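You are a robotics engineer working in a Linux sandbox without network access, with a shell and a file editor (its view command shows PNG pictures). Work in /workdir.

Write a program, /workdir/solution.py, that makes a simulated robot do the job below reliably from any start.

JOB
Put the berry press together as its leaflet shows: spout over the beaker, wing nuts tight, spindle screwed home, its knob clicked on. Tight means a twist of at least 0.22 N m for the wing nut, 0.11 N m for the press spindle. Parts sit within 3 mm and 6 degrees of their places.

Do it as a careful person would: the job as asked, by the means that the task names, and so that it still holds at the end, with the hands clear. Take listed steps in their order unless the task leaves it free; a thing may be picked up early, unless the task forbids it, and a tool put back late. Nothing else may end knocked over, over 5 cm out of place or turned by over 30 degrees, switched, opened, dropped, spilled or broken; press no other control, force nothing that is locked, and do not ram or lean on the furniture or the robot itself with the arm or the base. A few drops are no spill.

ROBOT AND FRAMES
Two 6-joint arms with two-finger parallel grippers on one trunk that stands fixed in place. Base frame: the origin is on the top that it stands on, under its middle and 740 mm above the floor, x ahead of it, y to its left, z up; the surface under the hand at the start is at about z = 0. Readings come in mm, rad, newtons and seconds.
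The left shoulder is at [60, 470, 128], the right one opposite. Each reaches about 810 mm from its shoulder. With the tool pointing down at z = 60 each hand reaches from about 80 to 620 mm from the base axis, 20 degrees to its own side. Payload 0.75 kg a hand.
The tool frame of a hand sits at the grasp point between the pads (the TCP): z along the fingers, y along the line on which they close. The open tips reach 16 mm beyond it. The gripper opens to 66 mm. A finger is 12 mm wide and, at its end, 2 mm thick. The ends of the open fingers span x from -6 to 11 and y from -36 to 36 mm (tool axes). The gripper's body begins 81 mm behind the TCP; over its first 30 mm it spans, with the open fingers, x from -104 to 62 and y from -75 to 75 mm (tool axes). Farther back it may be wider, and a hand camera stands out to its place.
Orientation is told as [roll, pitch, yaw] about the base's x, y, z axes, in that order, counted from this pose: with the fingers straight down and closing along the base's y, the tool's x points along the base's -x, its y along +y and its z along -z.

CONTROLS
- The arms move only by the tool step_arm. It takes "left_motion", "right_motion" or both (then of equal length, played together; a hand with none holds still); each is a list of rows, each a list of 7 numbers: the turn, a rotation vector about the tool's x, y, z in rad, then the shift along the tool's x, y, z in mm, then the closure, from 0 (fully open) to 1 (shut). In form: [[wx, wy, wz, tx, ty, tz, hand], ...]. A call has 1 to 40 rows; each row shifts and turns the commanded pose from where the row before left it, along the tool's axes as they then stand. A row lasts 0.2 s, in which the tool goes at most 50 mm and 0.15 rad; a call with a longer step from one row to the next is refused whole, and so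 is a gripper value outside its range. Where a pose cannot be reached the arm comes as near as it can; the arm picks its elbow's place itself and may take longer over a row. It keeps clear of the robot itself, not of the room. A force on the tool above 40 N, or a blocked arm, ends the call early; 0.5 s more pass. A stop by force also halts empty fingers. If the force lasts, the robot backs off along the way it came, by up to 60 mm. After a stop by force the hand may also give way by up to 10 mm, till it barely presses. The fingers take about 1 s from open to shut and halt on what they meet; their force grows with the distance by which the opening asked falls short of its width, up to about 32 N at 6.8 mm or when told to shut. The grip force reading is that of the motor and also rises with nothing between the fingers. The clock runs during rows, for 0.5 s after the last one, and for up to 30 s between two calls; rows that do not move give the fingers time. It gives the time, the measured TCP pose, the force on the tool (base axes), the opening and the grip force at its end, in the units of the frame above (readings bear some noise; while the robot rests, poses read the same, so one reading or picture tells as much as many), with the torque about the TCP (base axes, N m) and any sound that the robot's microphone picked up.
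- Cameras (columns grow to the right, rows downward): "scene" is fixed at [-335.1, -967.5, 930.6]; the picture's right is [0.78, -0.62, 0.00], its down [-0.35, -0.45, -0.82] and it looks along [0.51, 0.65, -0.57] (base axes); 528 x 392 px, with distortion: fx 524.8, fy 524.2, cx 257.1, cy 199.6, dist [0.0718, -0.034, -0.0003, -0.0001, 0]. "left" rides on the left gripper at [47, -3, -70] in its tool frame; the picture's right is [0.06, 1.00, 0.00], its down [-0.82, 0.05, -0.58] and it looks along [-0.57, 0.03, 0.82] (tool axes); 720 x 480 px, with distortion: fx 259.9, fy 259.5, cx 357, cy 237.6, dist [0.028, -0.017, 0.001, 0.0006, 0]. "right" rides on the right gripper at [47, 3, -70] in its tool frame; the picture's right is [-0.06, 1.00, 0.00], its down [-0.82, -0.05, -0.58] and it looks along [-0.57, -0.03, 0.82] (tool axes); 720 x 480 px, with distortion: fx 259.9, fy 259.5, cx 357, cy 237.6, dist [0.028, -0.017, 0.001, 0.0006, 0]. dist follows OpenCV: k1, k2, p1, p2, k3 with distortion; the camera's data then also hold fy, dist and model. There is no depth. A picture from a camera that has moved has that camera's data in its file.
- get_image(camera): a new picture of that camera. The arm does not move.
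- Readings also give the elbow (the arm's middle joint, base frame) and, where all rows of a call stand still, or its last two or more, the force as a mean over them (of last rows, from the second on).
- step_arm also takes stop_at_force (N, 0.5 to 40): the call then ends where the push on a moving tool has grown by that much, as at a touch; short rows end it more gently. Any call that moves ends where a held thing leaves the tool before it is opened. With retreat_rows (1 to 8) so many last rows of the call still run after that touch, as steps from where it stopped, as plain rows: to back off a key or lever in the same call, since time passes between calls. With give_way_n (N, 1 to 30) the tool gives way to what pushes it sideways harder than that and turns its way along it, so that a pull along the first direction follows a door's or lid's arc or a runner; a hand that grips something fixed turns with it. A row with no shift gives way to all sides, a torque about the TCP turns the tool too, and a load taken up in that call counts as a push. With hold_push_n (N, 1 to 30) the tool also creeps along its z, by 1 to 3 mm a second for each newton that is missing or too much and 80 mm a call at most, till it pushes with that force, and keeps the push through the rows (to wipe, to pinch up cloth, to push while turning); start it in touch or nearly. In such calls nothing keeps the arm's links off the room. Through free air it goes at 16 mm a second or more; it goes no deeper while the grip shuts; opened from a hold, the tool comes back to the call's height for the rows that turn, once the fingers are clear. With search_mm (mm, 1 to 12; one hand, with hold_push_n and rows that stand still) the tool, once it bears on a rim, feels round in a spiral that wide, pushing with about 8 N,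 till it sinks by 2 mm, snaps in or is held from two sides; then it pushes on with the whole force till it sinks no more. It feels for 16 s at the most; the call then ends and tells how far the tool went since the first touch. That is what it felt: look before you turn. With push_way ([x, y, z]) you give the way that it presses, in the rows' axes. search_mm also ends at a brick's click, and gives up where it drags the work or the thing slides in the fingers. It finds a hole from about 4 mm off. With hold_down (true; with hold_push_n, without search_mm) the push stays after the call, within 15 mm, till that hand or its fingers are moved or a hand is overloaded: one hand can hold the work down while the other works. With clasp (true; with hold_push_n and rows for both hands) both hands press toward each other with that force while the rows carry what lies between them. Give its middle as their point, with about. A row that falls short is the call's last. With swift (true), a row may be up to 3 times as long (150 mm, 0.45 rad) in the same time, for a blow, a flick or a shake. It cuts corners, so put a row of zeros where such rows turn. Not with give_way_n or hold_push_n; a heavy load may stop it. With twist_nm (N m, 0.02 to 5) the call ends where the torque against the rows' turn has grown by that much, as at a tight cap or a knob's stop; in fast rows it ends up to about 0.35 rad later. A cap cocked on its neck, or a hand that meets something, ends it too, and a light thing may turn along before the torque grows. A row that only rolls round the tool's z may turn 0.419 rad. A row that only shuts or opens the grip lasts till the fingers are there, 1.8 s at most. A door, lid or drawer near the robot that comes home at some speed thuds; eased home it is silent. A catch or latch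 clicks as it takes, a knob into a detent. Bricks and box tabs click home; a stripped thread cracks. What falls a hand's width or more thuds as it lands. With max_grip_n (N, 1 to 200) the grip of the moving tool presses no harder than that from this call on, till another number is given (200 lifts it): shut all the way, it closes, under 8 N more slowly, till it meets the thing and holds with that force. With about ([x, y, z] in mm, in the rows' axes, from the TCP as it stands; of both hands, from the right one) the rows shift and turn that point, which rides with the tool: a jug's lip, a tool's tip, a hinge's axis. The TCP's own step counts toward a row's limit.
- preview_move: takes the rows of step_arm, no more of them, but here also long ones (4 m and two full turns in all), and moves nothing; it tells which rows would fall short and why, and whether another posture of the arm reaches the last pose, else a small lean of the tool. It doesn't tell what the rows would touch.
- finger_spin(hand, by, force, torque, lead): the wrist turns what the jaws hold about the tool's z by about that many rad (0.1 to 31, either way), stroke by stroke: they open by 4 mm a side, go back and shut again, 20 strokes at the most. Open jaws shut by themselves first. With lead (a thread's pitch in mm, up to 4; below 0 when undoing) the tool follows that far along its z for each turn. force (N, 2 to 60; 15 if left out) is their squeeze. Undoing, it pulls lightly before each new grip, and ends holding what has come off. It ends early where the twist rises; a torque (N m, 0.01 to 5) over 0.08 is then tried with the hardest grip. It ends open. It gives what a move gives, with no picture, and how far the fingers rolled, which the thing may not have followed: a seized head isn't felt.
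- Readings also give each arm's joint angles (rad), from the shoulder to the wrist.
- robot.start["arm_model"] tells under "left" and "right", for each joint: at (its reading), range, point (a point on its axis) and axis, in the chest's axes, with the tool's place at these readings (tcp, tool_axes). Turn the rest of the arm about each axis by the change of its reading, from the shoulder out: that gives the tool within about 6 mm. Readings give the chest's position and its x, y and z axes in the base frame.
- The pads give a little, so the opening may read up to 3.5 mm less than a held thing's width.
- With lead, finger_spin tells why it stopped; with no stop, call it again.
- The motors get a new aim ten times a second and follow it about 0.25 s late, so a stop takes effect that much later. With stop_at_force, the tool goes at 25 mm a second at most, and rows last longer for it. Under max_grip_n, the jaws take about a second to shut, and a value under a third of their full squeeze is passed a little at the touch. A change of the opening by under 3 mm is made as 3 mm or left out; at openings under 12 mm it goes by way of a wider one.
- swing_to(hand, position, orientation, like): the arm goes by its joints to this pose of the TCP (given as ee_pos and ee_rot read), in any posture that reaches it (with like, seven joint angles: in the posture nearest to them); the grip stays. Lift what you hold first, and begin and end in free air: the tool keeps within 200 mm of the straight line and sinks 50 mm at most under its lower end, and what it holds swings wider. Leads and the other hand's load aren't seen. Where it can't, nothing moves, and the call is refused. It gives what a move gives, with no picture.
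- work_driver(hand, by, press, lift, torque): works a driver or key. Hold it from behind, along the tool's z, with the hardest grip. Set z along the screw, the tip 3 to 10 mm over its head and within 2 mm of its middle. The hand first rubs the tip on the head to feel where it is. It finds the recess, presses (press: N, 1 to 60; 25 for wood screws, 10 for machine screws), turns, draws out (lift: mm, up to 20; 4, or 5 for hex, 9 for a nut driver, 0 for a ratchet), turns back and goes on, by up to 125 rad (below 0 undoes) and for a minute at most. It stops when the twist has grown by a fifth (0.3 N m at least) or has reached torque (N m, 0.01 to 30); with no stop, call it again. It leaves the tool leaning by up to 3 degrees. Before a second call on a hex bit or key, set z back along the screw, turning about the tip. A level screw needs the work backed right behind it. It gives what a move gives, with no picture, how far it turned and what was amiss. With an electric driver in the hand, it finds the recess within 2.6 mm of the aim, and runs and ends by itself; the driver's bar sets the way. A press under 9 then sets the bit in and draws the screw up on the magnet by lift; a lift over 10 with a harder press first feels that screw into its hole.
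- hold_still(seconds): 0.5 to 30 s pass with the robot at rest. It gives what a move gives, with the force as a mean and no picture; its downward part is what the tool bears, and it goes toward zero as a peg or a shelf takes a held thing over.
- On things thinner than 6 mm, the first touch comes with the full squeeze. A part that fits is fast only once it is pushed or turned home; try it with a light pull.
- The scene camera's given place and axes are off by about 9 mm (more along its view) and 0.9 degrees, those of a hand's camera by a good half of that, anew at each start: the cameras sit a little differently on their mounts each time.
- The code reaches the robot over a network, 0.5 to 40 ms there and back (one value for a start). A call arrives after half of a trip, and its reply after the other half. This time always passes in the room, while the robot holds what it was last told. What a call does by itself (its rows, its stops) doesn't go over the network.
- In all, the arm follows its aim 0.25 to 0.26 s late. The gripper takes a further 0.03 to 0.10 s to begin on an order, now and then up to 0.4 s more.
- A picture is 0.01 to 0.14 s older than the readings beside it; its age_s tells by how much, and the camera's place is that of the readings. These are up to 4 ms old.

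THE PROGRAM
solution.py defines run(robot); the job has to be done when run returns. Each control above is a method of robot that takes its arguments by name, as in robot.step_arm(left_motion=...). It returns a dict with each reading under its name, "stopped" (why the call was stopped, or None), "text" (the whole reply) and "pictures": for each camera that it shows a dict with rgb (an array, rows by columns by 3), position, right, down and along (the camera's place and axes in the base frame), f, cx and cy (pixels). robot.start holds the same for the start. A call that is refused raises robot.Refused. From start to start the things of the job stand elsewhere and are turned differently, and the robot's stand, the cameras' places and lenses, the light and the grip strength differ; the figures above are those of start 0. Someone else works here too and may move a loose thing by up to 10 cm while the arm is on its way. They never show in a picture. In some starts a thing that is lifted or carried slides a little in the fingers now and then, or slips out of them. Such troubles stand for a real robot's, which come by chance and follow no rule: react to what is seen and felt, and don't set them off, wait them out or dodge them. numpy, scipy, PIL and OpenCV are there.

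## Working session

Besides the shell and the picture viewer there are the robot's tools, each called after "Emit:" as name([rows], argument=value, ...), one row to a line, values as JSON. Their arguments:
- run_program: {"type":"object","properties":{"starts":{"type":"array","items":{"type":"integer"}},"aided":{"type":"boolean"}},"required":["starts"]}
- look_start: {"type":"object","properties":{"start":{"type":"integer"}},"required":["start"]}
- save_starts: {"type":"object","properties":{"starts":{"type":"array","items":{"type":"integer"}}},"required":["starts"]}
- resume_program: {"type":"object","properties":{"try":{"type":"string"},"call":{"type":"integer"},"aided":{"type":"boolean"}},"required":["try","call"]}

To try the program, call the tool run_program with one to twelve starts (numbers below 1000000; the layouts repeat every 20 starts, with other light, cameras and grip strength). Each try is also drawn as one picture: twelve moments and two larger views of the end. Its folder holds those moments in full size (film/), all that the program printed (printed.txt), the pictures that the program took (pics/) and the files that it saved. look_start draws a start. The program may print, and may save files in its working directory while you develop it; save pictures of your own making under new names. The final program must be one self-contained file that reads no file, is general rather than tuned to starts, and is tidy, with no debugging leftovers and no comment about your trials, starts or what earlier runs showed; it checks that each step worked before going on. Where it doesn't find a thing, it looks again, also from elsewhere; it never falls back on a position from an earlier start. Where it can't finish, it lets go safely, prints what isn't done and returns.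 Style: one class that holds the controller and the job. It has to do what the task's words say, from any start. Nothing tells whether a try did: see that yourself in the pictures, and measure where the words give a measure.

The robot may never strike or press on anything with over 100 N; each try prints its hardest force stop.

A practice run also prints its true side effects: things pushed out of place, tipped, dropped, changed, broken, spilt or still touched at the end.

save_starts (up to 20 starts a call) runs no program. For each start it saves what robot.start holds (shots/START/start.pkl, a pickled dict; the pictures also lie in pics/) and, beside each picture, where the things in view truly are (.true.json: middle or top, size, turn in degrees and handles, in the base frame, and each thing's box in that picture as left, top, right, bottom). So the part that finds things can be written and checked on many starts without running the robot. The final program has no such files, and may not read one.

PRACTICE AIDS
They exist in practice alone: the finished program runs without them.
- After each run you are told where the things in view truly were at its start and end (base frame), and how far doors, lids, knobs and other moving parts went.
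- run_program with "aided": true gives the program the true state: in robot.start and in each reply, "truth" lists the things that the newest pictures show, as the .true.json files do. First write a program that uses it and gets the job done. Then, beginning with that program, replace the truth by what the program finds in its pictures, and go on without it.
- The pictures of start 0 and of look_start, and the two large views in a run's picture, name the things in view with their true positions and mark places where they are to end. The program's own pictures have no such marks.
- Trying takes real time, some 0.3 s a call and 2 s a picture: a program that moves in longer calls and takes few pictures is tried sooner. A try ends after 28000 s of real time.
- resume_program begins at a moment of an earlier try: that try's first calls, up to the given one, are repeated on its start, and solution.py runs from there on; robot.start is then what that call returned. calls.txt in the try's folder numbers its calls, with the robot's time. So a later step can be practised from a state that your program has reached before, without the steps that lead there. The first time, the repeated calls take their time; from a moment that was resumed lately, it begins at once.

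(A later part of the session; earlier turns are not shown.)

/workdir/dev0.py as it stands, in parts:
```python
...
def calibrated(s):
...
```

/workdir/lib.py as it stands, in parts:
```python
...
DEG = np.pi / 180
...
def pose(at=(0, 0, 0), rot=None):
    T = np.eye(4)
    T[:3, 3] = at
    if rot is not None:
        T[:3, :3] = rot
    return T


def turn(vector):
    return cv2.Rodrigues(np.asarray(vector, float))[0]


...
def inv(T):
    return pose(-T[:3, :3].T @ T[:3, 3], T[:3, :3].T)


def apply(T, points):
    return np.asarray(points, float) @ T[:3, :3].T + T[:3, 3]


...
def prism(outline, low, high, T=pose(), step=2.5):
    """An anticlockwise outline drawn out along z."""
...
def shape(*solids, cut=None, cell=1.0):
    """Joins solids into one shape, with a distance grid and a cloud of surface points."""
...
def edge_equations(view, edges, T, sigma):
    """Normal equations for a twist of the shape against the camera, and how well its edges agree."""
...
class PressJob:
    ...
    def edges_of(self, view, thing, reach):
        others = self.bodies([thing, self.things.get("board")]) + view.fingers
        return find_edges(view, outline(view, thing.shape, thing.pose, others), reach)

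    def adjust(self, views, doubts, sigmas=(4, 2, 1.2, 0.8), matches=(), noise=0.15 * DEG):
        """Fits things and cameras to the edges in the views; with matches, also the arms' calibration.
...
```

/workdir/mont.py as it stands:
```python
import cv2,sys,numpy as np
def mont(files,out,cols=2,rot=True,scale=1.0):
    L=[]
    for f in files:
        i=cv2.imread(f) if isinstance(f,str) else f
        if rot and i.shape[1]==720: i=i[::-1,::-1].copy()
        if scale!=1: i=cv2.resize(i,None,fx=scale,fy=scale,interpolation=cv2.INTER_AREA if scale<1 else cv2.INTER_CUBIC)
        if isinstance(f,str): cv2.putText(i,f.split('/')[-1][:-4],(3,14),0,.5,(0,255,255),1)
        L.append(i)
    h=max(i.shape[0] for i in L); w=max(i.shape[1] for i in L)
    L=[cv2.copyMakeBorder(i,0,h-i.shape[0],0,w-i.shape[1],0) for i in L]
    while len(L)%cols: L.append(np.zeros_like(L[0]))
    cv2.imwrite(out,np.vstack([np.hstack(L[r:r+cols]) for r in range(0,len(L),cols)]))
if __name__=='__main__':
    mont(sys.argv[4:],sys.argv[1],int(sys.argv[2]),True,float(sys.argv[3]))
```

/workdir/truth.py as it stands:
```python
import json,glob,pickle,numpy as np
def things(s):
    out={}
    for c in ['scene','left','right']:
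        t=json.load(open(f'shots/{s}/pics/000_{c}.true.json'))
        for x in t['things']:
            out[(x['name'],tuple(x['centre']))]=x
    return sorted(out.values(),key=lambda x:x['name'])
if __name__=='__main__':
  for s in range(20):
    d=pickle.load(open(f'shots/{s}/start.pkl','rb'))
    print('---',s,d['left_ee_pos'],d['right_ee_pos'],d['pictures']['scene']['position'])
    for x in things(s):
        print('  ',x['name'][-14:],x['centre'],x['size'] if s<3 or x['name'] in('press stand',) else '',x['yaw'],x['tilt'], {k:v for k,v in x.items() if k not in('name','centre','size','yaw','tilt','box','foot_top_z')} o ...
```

View /workdir/v/m.png

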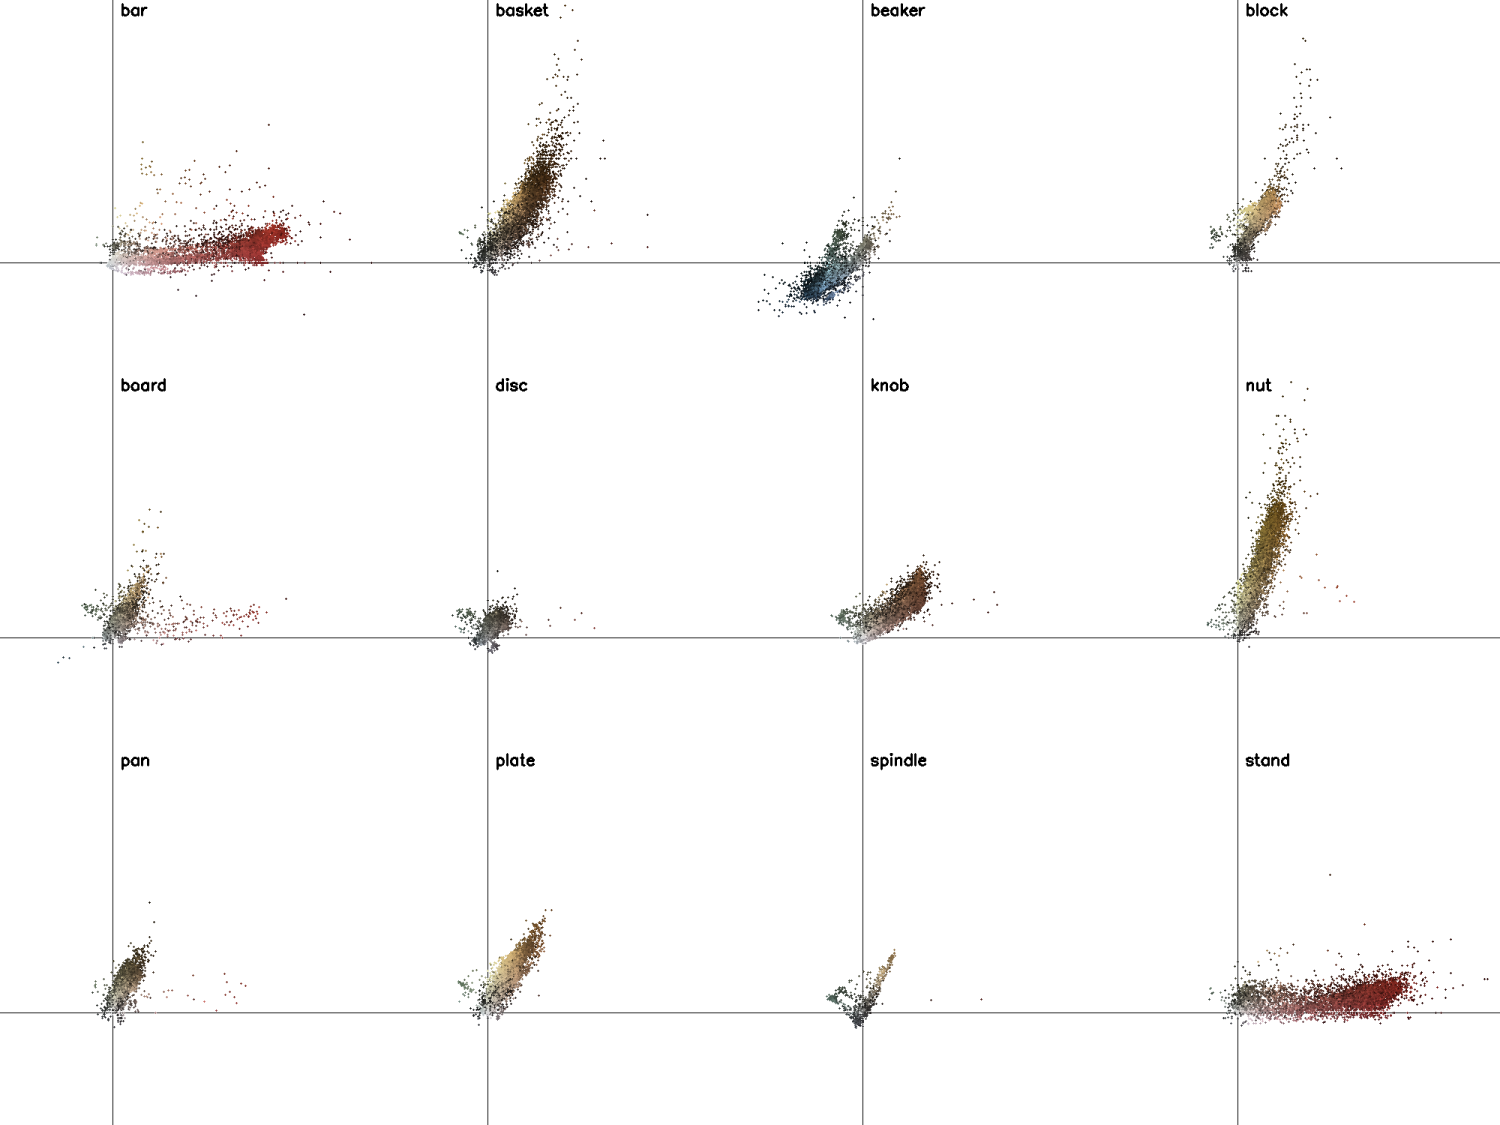

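```bash
cd /workdir && cat > t21.py <<'E'
from dev0 import *
from mont import mont
def draw(job,view,names,sc=1):
    im=cv2.resize(view.rgb[...,::-1],None,fx=sc,fy=sc,interpolation=cv2.INTER_CUBIC)
    for n in names:
        th=job.things[n]
        if th.pose is None: continue
        e=job.edges_of(view,th,3)
        if not len(e.local): continue
        for x,a in zip(e.pixels,edge_equations(view,e,th.pose,1)[2]): cv2.circle(im,(int(((x[0]+.5)*sc-.5)*16),int(((x[1]+.5)*sc-.5)*16)),14,(0,255,0) if a>.4 else (255,0,255),-1,cv2.LINE_AA,4)
    return im
if __name__=='__main__':
  face=shape(prism([(0,-210),(297,-210),(297,210),(0,210)],-2,0,step=8),cell=4)
  for s in (0,5,12,8):
    job,truth=calibrated(s);t=[t for t in truth if 'leaflet' in t['name']][0];print(t)
    B=pose([*t['centre'][:2],0],turn((t['yaw']+90)*DEG*Z))
    th=job.things['leaflet']=Record(name='leaflet',kind='leaflet',shape=face,pose=B@pose([-96,0,0],turn(-63*DEG*Y)),base=None)
    job.adjust(job.views,[(th,[.2,.2,.2,30,30,30])],(16,10,6,4,2,1.2,.8),noise=.03*DEG)
    print(th.score,apply(inv(B)@th.pose,[(0,-210,0),(0,210,0),(297,210,0),(297,-210,0)]).round(1).tolist())
    if s==0: mont([draw(job,job.views[i],['leaflet']) for i in (1,2,7,8,15,16)],'v/m.png',2,True,1.1)
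E
python3 t21.py
```

```text
{'name': 'berry press leaflet', 'centre': [614.0, 246.0, 133.0], 'size': [420.0, 193.0, 265.0], 'yaw': -88.0, 'tilt': 0, 'foot_top_z': [0.0, 265.0]}
0.5187981880548264 [[-99.2, -209.2, 8.1], [-78.9, 210.0, -6.4], [73.2, 211.5, 248.7], [52.9, -207.8, 263.2]]
{'name': 'berry press leaflet', 'centre': [610.0, 380.0, 133.0], 'size': [420.0, 193.0, 265.0], 'yaw': -90.0, 'tilt': 0, 'foot_top_z': [0.0, 265.0]}
0.46478175941372146 [[-105.7, -202.7, 14.6], [-91.6, 216.5, -7.8], [58.6, 225.1, 248.3], [44.5, -194.0, 270.7]]
{'name': 'berry press leaflet', 'centre': [618.0, 370.0, 133.0], 'size': [420.0, 193.0, 265.0], 'yaw': -89.0, 'tilt': 0, 'foot_top_z': [0.0, 265.0]}
0.5969078471488628 [[-95.0, -211.2, 8.5], [-92.0, 208.8, 3.5], [58.4, 210.8, 259.6], [55.4, -209.2, 264.6]]
{'name': 'berry press leaflet', 'centre': [608.0, 368.0, 133.0], 'size': [420.0, 193.0, 265.0], 'yaw': -88.0, 'tilt': 0, 'foot_top_z': [0.0, 265.0]}
0.6049521437794805 [[-99.5, -208.7, 11.5], [-102.0, 211.3, 9.9], [48.2, 213.2, 266.1], [50.7, -206.8, 267.8]]
```

View /workdir/v/m.png

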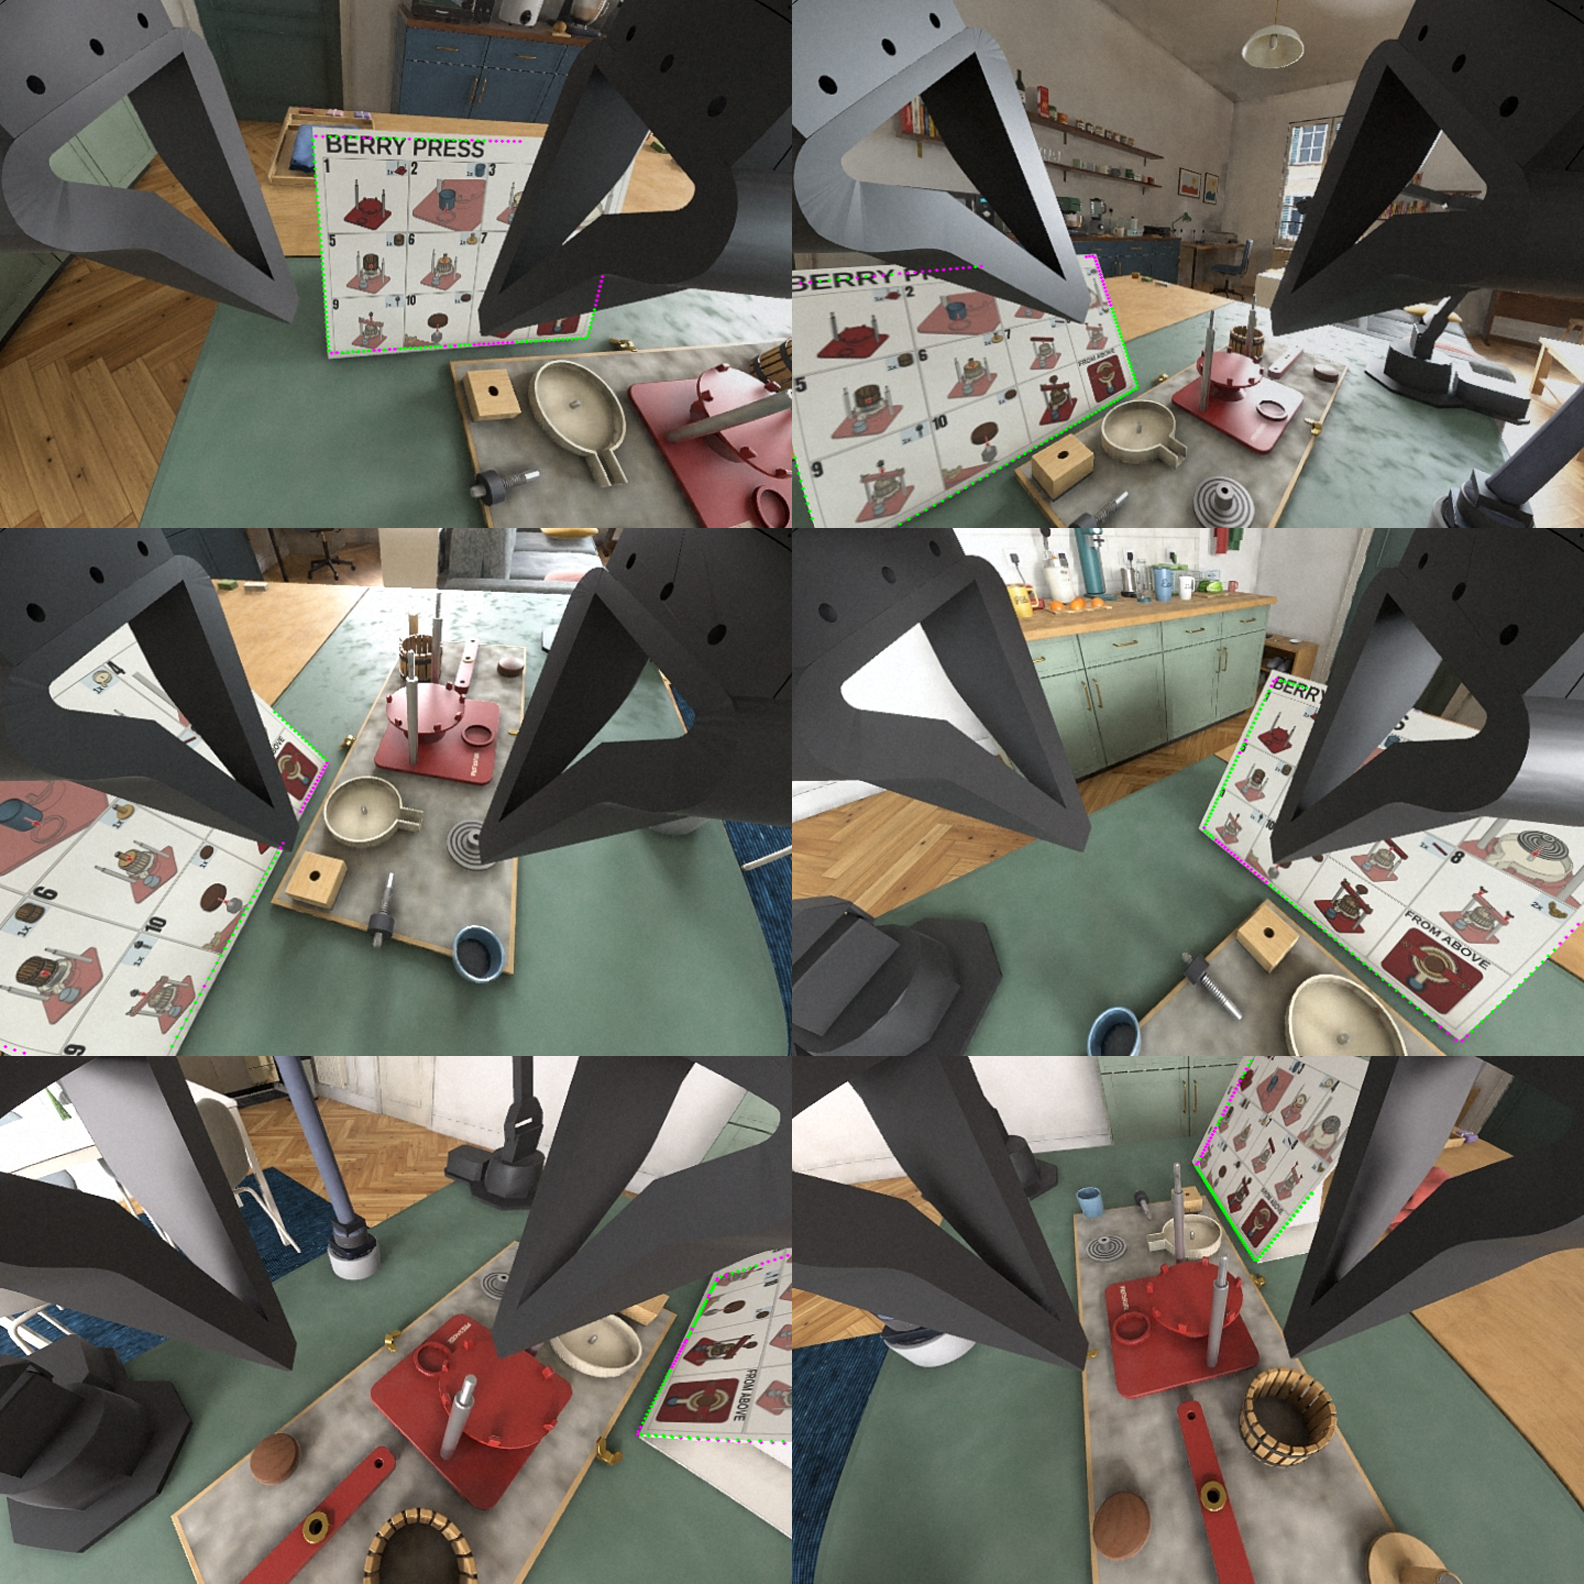

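```bash
cd /workdir; ls; wc -l src/*.py devh.py dev0.py
```

```text
__pycache__
base0.py
boot.pkl
boot.py
cal
cams4.pkl
cams46.pkl
dev0.py
devh.py
ed0.py
exp1.py
exp10.py
exp2.py
exp3.py
exp4.py
exp5.py
exp6.py
exp7.py
exp8.py
exp9.py
fitgeo.py
fric.py
fric2.py
fric3.py
geo.pkl
kin0.py
lay.py
lib.py
meas.py
mklib.sh
mont.py
pics
runs
sfm.pkl
sfm.py
shapes_fit.py
sheet.py
shots
solution.py
src
start0
t1.py
t10.py
t11.py
t12.py
t13.py
t14.py
t15.py
t16.py
t17.py
t18.py
t19.py
t2.py
t20.py
t21.py
t3.py
t4.py
t5.py
t6.py
t7.py
t8.py
t9.py
truth.py
v
   82 src/a_geom.py
  161 src/b_solids.py
   88 src/c_shapes.py
   72 src/d_arm.py
  122 src/e_vision.py
  132 src/f_control.py
  144 src/g_plan.py
  100 src/h_see.py
  114 devh.py
   39 dev0.py
 1054 total
```

```bash
cd /workdir; cat src/a_geom.py src/b_solids.py src/c_shapes.py
```

```text
"""Puts the berry press together as its leaflet shows.

The hand cameras survey the table and calibrate the arms. Each part is found by fitting its
known shape to the edges in the pictures, is picked up, measured in the hand, set in its place
and checked. Lengths are in mm, angles in rad, poses are 4 x 4 matrices in the base frame.
"""
from itertools import combinations, product
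from types import SimpleNamespace as Record

import cv2
import numpy as np
from scipy import ndimage
from scipy.optimize import least_squares
from scipy.spatial import ConvexHull
from scipy.spatial.transform import Rotation

DEG = np.pi / 180
X, Y, Z = np.eye(3)
HANDS = ("left", "right")


# ---------------------------------------------------------------- poses

def pose(at=(0, 0, 0), rot=None):
    T = np.eye(4)
    T[:3, 3] = at
    if rot is not None:
        T[:3, :3] = rot
    return T


def turn(vector):
    return cv2.Rodrigues(np.asarray(vector, float))[0]


def turn_vector(rot):
    return Rotation.from_matrix(rot[:3, :3]).as_rotvec()


def inv(T):
    return pose(-T[:3, :3].T @ T[:3, 3], T[:3, :3].T)


def apply(T, points):
    return np.asarray(points, float) @ T[:3, :3].T + T[:3, 3]


def unit(v):
    return v / (np.linalg.norm(v, axis=-1, keepdims=True) + 1e-12)


def shifted(T, by):
    return pose(T[:3, 3] + by, T[:3, :3])


def turned(T, vector, about):
    rot = turn(vector)
    return pose(about + rot @ (T[:3, 3] - about), rot @ T[:3, :3])


def gap(A, B):
    """Distance and angle between two poses."""
    cos = (np.trace(A[:3, :3].T @ B[:3, :3]) - 1) / 2
    return np.linalg.norm(A[:3, 3] - B[:3, 3]), np.arccos(np.clip(cos, -1, 1))


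def angle(a, b):
    return np.arccos(np.clip(unit(a) @ unit(b), -1, 1))


def upright(a, b):
    """The smallest turn that takes direction a to direction b."""
    return unit(np.cross(a, b) + 1e-9 * X) * angle(a, b)


def between(A, B, s):
    return pose(A[:3, 3] + s * (B[:3, 3] - A[:3, 3]), A[:3, :3] @ turn(s * turn_vector(inv(A) @ B)))


def wrap(a, period=2 * np.pi):
    return (a + period / 2) % period - period / 2


# ---------------------------------------------------------------- solids
# A solid has a signed distance function and edge samples. A sample is a row of: point, tangent,
# the normals of the two faces that meet there, its length, and whether it is a crease. Creases
# show wherever one of their faces does; other samples only where they form the outline.

def edge_samples(a, b, n1, n2, crease, step):
    a, b = np.asarray(a, float), np.asarray(b, float)
    length = np.linalg.norm(b - a)
    count = int(length / step + 0.77) or 1
    along = (np.arange(count)[:, None] + 0.5) / count
    return np.c_[a + along * (b - a), np.tile(np.r_[unit(b - a), n1, n2, length / count, crease], (count, 1))]


def polygon_distance(corners, u, v):
    nearest, inside = np.full(u.shape, np.inf), np.zeros(u.shape, bool)
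    for (ax, ay), (bx, by) in zip(corners, np.roll(corners, -1, 0)):
        if not ax == bx == 0:
            s = np.clip(((u - ax) * (bx - ax) + (v - ay) * (by - ay)) / ((bx - ax) ** 2 + (by - ay) ** 2), 0, 1)
            nearest = np.minimum(nearest, np.hypot(u - ax - s * (bx - ax), v - ay - s * (by - ay)))
        if ay != by:
            inside ^= ((ay > v) != (by > v)) & (u < ax + (v - ay) * (bx - ax) / (by - ay))
    return np.where(inside, -nearest, nearest)


def outward(corners):
    sides = unit(np.roll(corners, -1, 0) - corners)
    return np.c_[sides[:, 1], -sides[:, 0]]


def placed(samples, distance, T):
    moved = samples.copy()
    moved[:, :3] = apply(T, samples[:, :3])
    moved[:, 3:12] = (samples[:, 3:12].reshape(-1, 3) @ T[:3, :3].T).reshape(-1, 9)
    return Record(samples=moved, distance=distance and (lambda p: distance(apply(inv(T), p))))


def ring_samples(r, z, n1, n2, crease, step):
    count = max(16, int(2 * np.pi * r / step + 0.27))
    a = (np.arange(count) + 0.5) * 2 * np.pi / count
    out = np.c_[np.cos(a), np.sin(a), 0 * a]
    return np.c_[r * out + z * Z, np.cross(Z, out), n1[0] * out + n1[1] * Z, n2[0] * out + n2[1] * Z,
                 np.full(count, 2 * np.pi * r / count), np.full(count, crease)]


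def lathe(profile, T=pose(), step=2.5):
    """A body of revolution; the (radius, height) profile runs anticlockwise."""
    profile = np.array(profile, float)
    normals, samples = outward(profile), []
    for i, (r, z) in enumerate(profile):
        (r2, z2), (nr, nz) = profile[(i + 1) % len(profile)], normals[i]
        if r > 0:
            samples.append(ring_samples(r, z, normals[i - 1], normals[i], normals[i - 1] @ normals[i] < 0.85, step))
        if nr > 0.3:
            count = 24 if r < 15 else 48
            half = np.pi / count
            sides = [[nr * np.cos(half), s * nr * np.sin(half), nz] for s in (-1, 1)]
            limb = edge_samples([r, 0, z], [r2, 0, z2], *sides, False, step)
            samples += [placed(limb, None, pose(rot=turn(2 * half * k * Z))).samples for k in range(count)]
    return placed(np.vstack(samples),
                  lambda p: polygon_distance(profile, np.hypot(p[:, 0], p[:, 1]), p[:, 2]), T)


def prism(outline, low, high, T=pose(), step=2.5):
    """An anticlockwise outline drawn out along z."""
    outline = np.array(outline, float)
    normals, samples = np.c_[outward(outline), np.zeros(len(outline))], []
    for i, (a, b) in enumerate(zip(outline, np.roll(outline, -1, 0))):
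        samples += [edge_samples([*a, low], [*b, low], normals[i], -Z, True, step),
                    edge_samples([*a, high], [*b, high], normals[i], Z, True, step),
                    edge_samples([*a, low], [*a, high], normals[i - 1], normals[i],
                                 normals[i - 1] @ normals[i] < 0.75, step)]

    def distance(p):
        d = np.c_[polygon_distance(outline, p[:, 0], p[:, 1]), np.maximum(low - p[:, 2], p[:, 2] - high)]
        return np.linalg.norm(np.maximum(d, 0), axis=1) + np.minimum(d.max(1), 0)

    return placed(np.vstack(samples), distance, T)


def hull(corners):
    """A convex body that hides things and can be hit, but whose edges are not looked for."""
    planes = ConvexHull(corners).equations
    return Record(samples=np.zeros((0, 14)), corners=np.array(corners, float),
                  distance=lambda p: (p @ planes[:, :3].T + planes[:, 3]).max(1))


def ring(r, z, T=pose(), face=(0, 1), step=2.5):
    """A circle drawn on a surface."""
    return placed(ring_samples(r, z, face, face, True, step), None, T)


def stroke(a, b, face=Z, T=pose(), step=2.5):
    """A line drawn on a surface."""
    return placed(edge_samples(a, b, face, face, True, step), None, T)


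def box(x0, x1, y0, y1, z0, z1):
    return hull(list(product((x0, x1), (y0, y1), (z0, z1))))


def rounded(x0, x1, y0, y1, r):
    centres = [(x1 - r, y1 - r), (x0 + r, y1 - r), (x0 + r, y0 + r), (x1 - r, y0 + r)]
    return [(x + r * np.cos(a), y + r * np.sin(a))
            for k, (x, y) in enumerate(centres) for a in (k + np.linspace(0, 1, 6)) * np.pi / 2]


def shape(*solids, cut=None, cell=1.0):
    """Joins solids into one shape, with a distance grid and a cloud of surface points."""
    def distance(p):
        d = np.min([s.distance(p) for s in solids if s.distance], 0)
        return np.maximum(d, -cut.distance(p)) if cut else d

    samples = np.vstack([s.samples for s in solids])
    samples = samples[abs(distance(samples[:, :3])) < 0.45]
    extent = np.vstack([samples[:, :3]] + [s.corners for s in solids if hasattr(s, "corners")])
    low, high = extent.min(0), extent.max(0)
    origin = low - 6 * cell
    size = np.ceil((high - low) / cell).astype(int) + 13
    nodes = origin + cell * np.indices(size).reshape(3, -1).T
    grid = np.concatenate([distance(part) for part in np.array_split(nodes, len(nodes) // 20000 + 1)])
    near = abs(grid) < 0.6 * cell
    grid = grid.reshape(size).astype(np.float32)
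    normals = unit(np.stack([g.ravel()[near] for g in np.gradient(grid)], 1))
    skin = nodes[near] - grid.ravel()[near, None] * normals
    spacing = np.clip(np.linalg.norm(high - low) / 20, 2.5, 8)
    keep = np.unique(np.floor(skin / spacing).astype(int), axis=0, return_index=True)[1]
    return Record(samples=samples, grid=grid, origin=origin, cell=cell, skin=skin[keep], normals=normals[keep],
                  low=low, high=high, middle=(low + high) / 2,
                  radius=np.linalg.norm(extent - (low + high) / 2, axis=1).max())


def distance_to(body, points):
    """Signed distance of points, given in the shape's own frame."""
    at = (points - body.origin) / body.cell
    inside = np.clip(at, 0, np.array(body.grid.shape) - 1)
    d = ndimage.map_coordinates(body.grid, inside.T, order=1)
    beyond = body.cell * np.linalg.norm(at - inside, axis=1)
    return np.where(beyond > 0, np.hypot(beyond + 5 * body.cell, np.sqrt(np.maximum(d * d - 25 * body.cell ** 2, 0))), d)


def hidden(points, eye, things):
    """Which points have one of the (shape, pose) things between them and the eye."""
    blocked = np.zeros(len(points), bool)
    reach, way = np.linalg.norm(eye - points, axis=1), unit(eye - points)
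    for body, T in things:
        to_middle = apply(T, body.middle) - points
        along = (to_middle * way).sum(1)
        half = np.sqrt(np.maximum(body.radius ** 2 - (to_middle ** 2).sum(1) + along ** 2, 0))
        s, end = np.maximum(along - half, 1.2), np.minimum(along + half, reach)
        start, heading = apply(inv(T), points), way @ T[:3, :3]
        active = np.flatnonzero((s < end) & ~blocked)
        for _ in range(60):
            if not len(active):
                break
            d = distance_to(body, start[active] + s[active, None] * heading[active])
            blocked[active[d < -0.35]] = True
            s[active] += np.maximum(d, 1.0) + 0.35
            active = active[(d >= -0.35) & (s[active] < end[active])]
    return blocked



# ---------------------------------------------------------------- the things and the hand
# A part's frame has its origin under its axis, z up. The stand's origin lies under the axis of
# the press, its posts stand along x and the beaker's ring lies toward -y.

STANDING = turn(np.pi / 2 * X)
POST, RING, SHOULDER, STUD_TOP = 85.0, -96.0, 165.0, 199.0


def stand_shape():
    post = [(0, 11), (7.5, 11), (7.5, SHOULDER), (3.9, SHOULDER), (3.9, STUD_TOP - 2), (1.9, STUD_TOP), (0, STUD_TOP)]
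    lug = [(59.7, 62.2), (66.8, 62.2), (66.8, 74), (63.1, 74), (59.7, 68.6)]
    return shape(prism(rounded(-104.2, 104.2, -130, 69.6, 20), 0, 11, step=4),
                 lathe([(23.3, 11), (28, 11), (28, 18), (23.3, 18)], pose(RING * Y)),
                 lathe([(0, 11), (32.7, 11), (21.8, 19), (21.8, 57.2), (67, 57.2), (67, 62.2), (0, 62.2)], step=4),
                 *[lathe(post, pose(x * X), 4) for x in (-POST, POST)],
                 *[prism(lug, -4.7, 4.7, pose(rot=turn((90 + a) * DEG * Z) @ STANDING))
                   for a in (0, 60, -60, 120, -120, 159, -159)], cell=2)


def board_shape():
    corners = np.array([(1, 1), (-1, 1), (-1, -1), (1, -1)])
    inlay = np.c_[corners * (344.6, 144.6), np.full(4, 9)]
    return shape(prism(corners * (350, 150), 0, 9, step=8),
                 *[stroke(a, b, step=8) for a, b in zip(inlay, np.roll(inlay, 1, 0))], cell=4)


def pan_shape():
    spout = [(-12.2, 0), (12.2, 0), (12.2, 21), (9.9, 21), (9.9, 4), (-9.9, 4), (-9.9, 21), (-12.2, 21)]
    return shape(lathe([(0, 0), (58, 0), (58, 21), (55, 21), (55, 4), (0, 4)]),
                 lathe([(0, 4), (3.9, 4), (3.9, 18.5), (1.9, 20.5), (0, 20.5)]),
                 prism(spout, 54, 88, pose(rot=STANDING)), cut=box(-9.8, 9.8, -70, -40, 4.1, 30))


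def nut_shape():
    wing = [(7, 2.3), (12.9, 4.1), (19.7, 13.1), (17.7, 22), (12, 20.7), (7.1, 12.2)]
    return shape(lathe([(4.3, 0), (8, 0), (8, 11), (4.3, 11)], step=1.5),
                 *[prism(wing, -1.5, 1.5, pose(rot=turn(a * Z) @ STANDING), 1.5) for a in (0, np.pi)], cell=0.5)


def make_shapes():
    return dict(
        board=board_shape(), stand=stand_shape(), pan=pan_shape(), nut=nut_shape(),
        block=shape(prism([(27.4, 27.4), (-27.4, 27.4), (-27.4, -27.4), (27.4, -27.4)], 0, 30), ring(6.6, 30),
                    cut=lathe([(0, 4), (6.6, 4), (6.6, 40), (0, 40)])),
        beaker=shape(lathe([(0, 0), (22, 0), (25, 41.4), (22, 41.4), (19.1, 4), (0, 4)])),
        disc=shape(lathe([(4.4, 0), (37.5, 0), (37.5, 7.3), (11, 7.3), (11, 24), (4.4, 24)]),
                   *[ring(r, 7.3) for r in (16, 19, 23, 26, 30, 33)]),
        basket=shape(lathe([(40, 0), (45.4, 0), (45.4, 70), (40, 70)]),
                     *[ring(45.5, z, face=(1, 0)) for z in (7.4, 18, 51.8, 62.2)]),
        plate=shape(lathe([(0, 0), (37.3, 0), (37.3, 10.5), (11.8, 10.5), (11.8, 60), (9, 60), (9, 62), (0, 62)])),
        bar=shape(prism(rounded(-103, 103, -14.8, 14.8, 10.4), 0, 18),
                  lathe([(0, 18), (12.7, 18), (12.7, 22), (0, 22)]), ring(6.5, 22),
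                  *[ring(5, 18, pose(x * X)) for x in (-POST, POST)]),
        spindle=shape(lathe([(0, 0), (3.7, 0), (4.7, 1), (4.7, 19), (5.6, 21.3), (5.6, 58.3), (14.5, 58.3),
                             (14.5, 75.3), (4.9, 75.3), (4.9, 88.5), (3.4, 90), (0, 90)], step=2), cell=0.7),
        knob=shape(lathe([(0, 0), (25, 0), (27.8, 5.3), (27.8, 15.5), (25.7, 20.9), (0, 23)])),
        finger=shape(hull([(x, y, z) for z, xs, thick in ((16, (-5, 6), 2.5), (-35, (-19, 11), 21),
                                                          (-58, (-29, 12), 30), (-76, (-29, 12), 30))
                           for x in xs for y in (0, thick)]), box(0, 24, 4, 28, -66, -46), cell=2),
        palm=shape(box(-42, 18, -80, 80, -108, -74), box(-104, 62, -24, 24, -125, -78),
                   box(-40, 40, -40, 40, -200, -100), cell=5),
        robot=shape(box(-50, 50, -50, 50, 0, 700),
                    *[box(-140, 135, y - 102, y + 102, 0, 100) for y in (-470, 470)], cell=12))


def grips(at, across, width, depth, yaws=(0,)):
    """Ways to hold a part: the pads close along a direction on a point, their tips a depth beyond it."""
    return [Record(at=turn(a * Z) @ at, across=turn(a * Z) @ across, width=width, depth=depth) for a in yaws]


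ROUND, HALF = np.arange(24) * 15 * DEG, (0, np.pi)
KINDS = dict(
    beaker=Record(yaws=ROUND, pick_yaws=ROUND, force=10, grips=grips(36 * Z, X, 50, 12)),
    pan=Record(yaws=[0], pick_yaws=[0], force=30, grips=grips(14 * Z, X, 7.8, 7, ROUND[:12])),
    disc=Record(yaws=ROUND, pick_yaws=ROUND, force=25, grips=grips(18 * Z, X, 22, 7)),
    basket=Record(yaws=ROUND, pick_yaws=ROUND, force=30, grips=grips((42.7, 0, 58), X, 5.4, 11)),
    plate=Record(yaws=ROUND, pick_yaws=ROUND, force=25, grips=grips(50 * Z, X, 23.6, 11)),
    bar=Record(yaws=HALF, pick_yaws=HALF, force=30, grips=grips(11.5 * Z, Y, 29.6, 8)),
    nut=Record(yaws=ROUND, pick_yaws=HALF, force=20, grips=grips(14 * Z, X, 39.4, 5)),
    spindle=Record(yaws=ROUND, pick_yaws=ROUND, force=30, grips=grips(66.8 * Z, X, 28.5, 8)),
    knob=Record(yaws=ROUND, pick_yaws=ROUND, force=30, grips=grips(11.5 * Z, X, 55.6, 8)))

MARGIN, ROUTE_MARGIN = 3.0, 14.0       # least clearance at the work and on the way
SUNK = 5.5                             # how much lower the table is taken to be in planning
PICK_PLAY, PLACE_PLAY = 8.0, 5.0       # gap between each open finger and the part
PICK_LIFT, BACK_OFF = 40.0, 45.0
```

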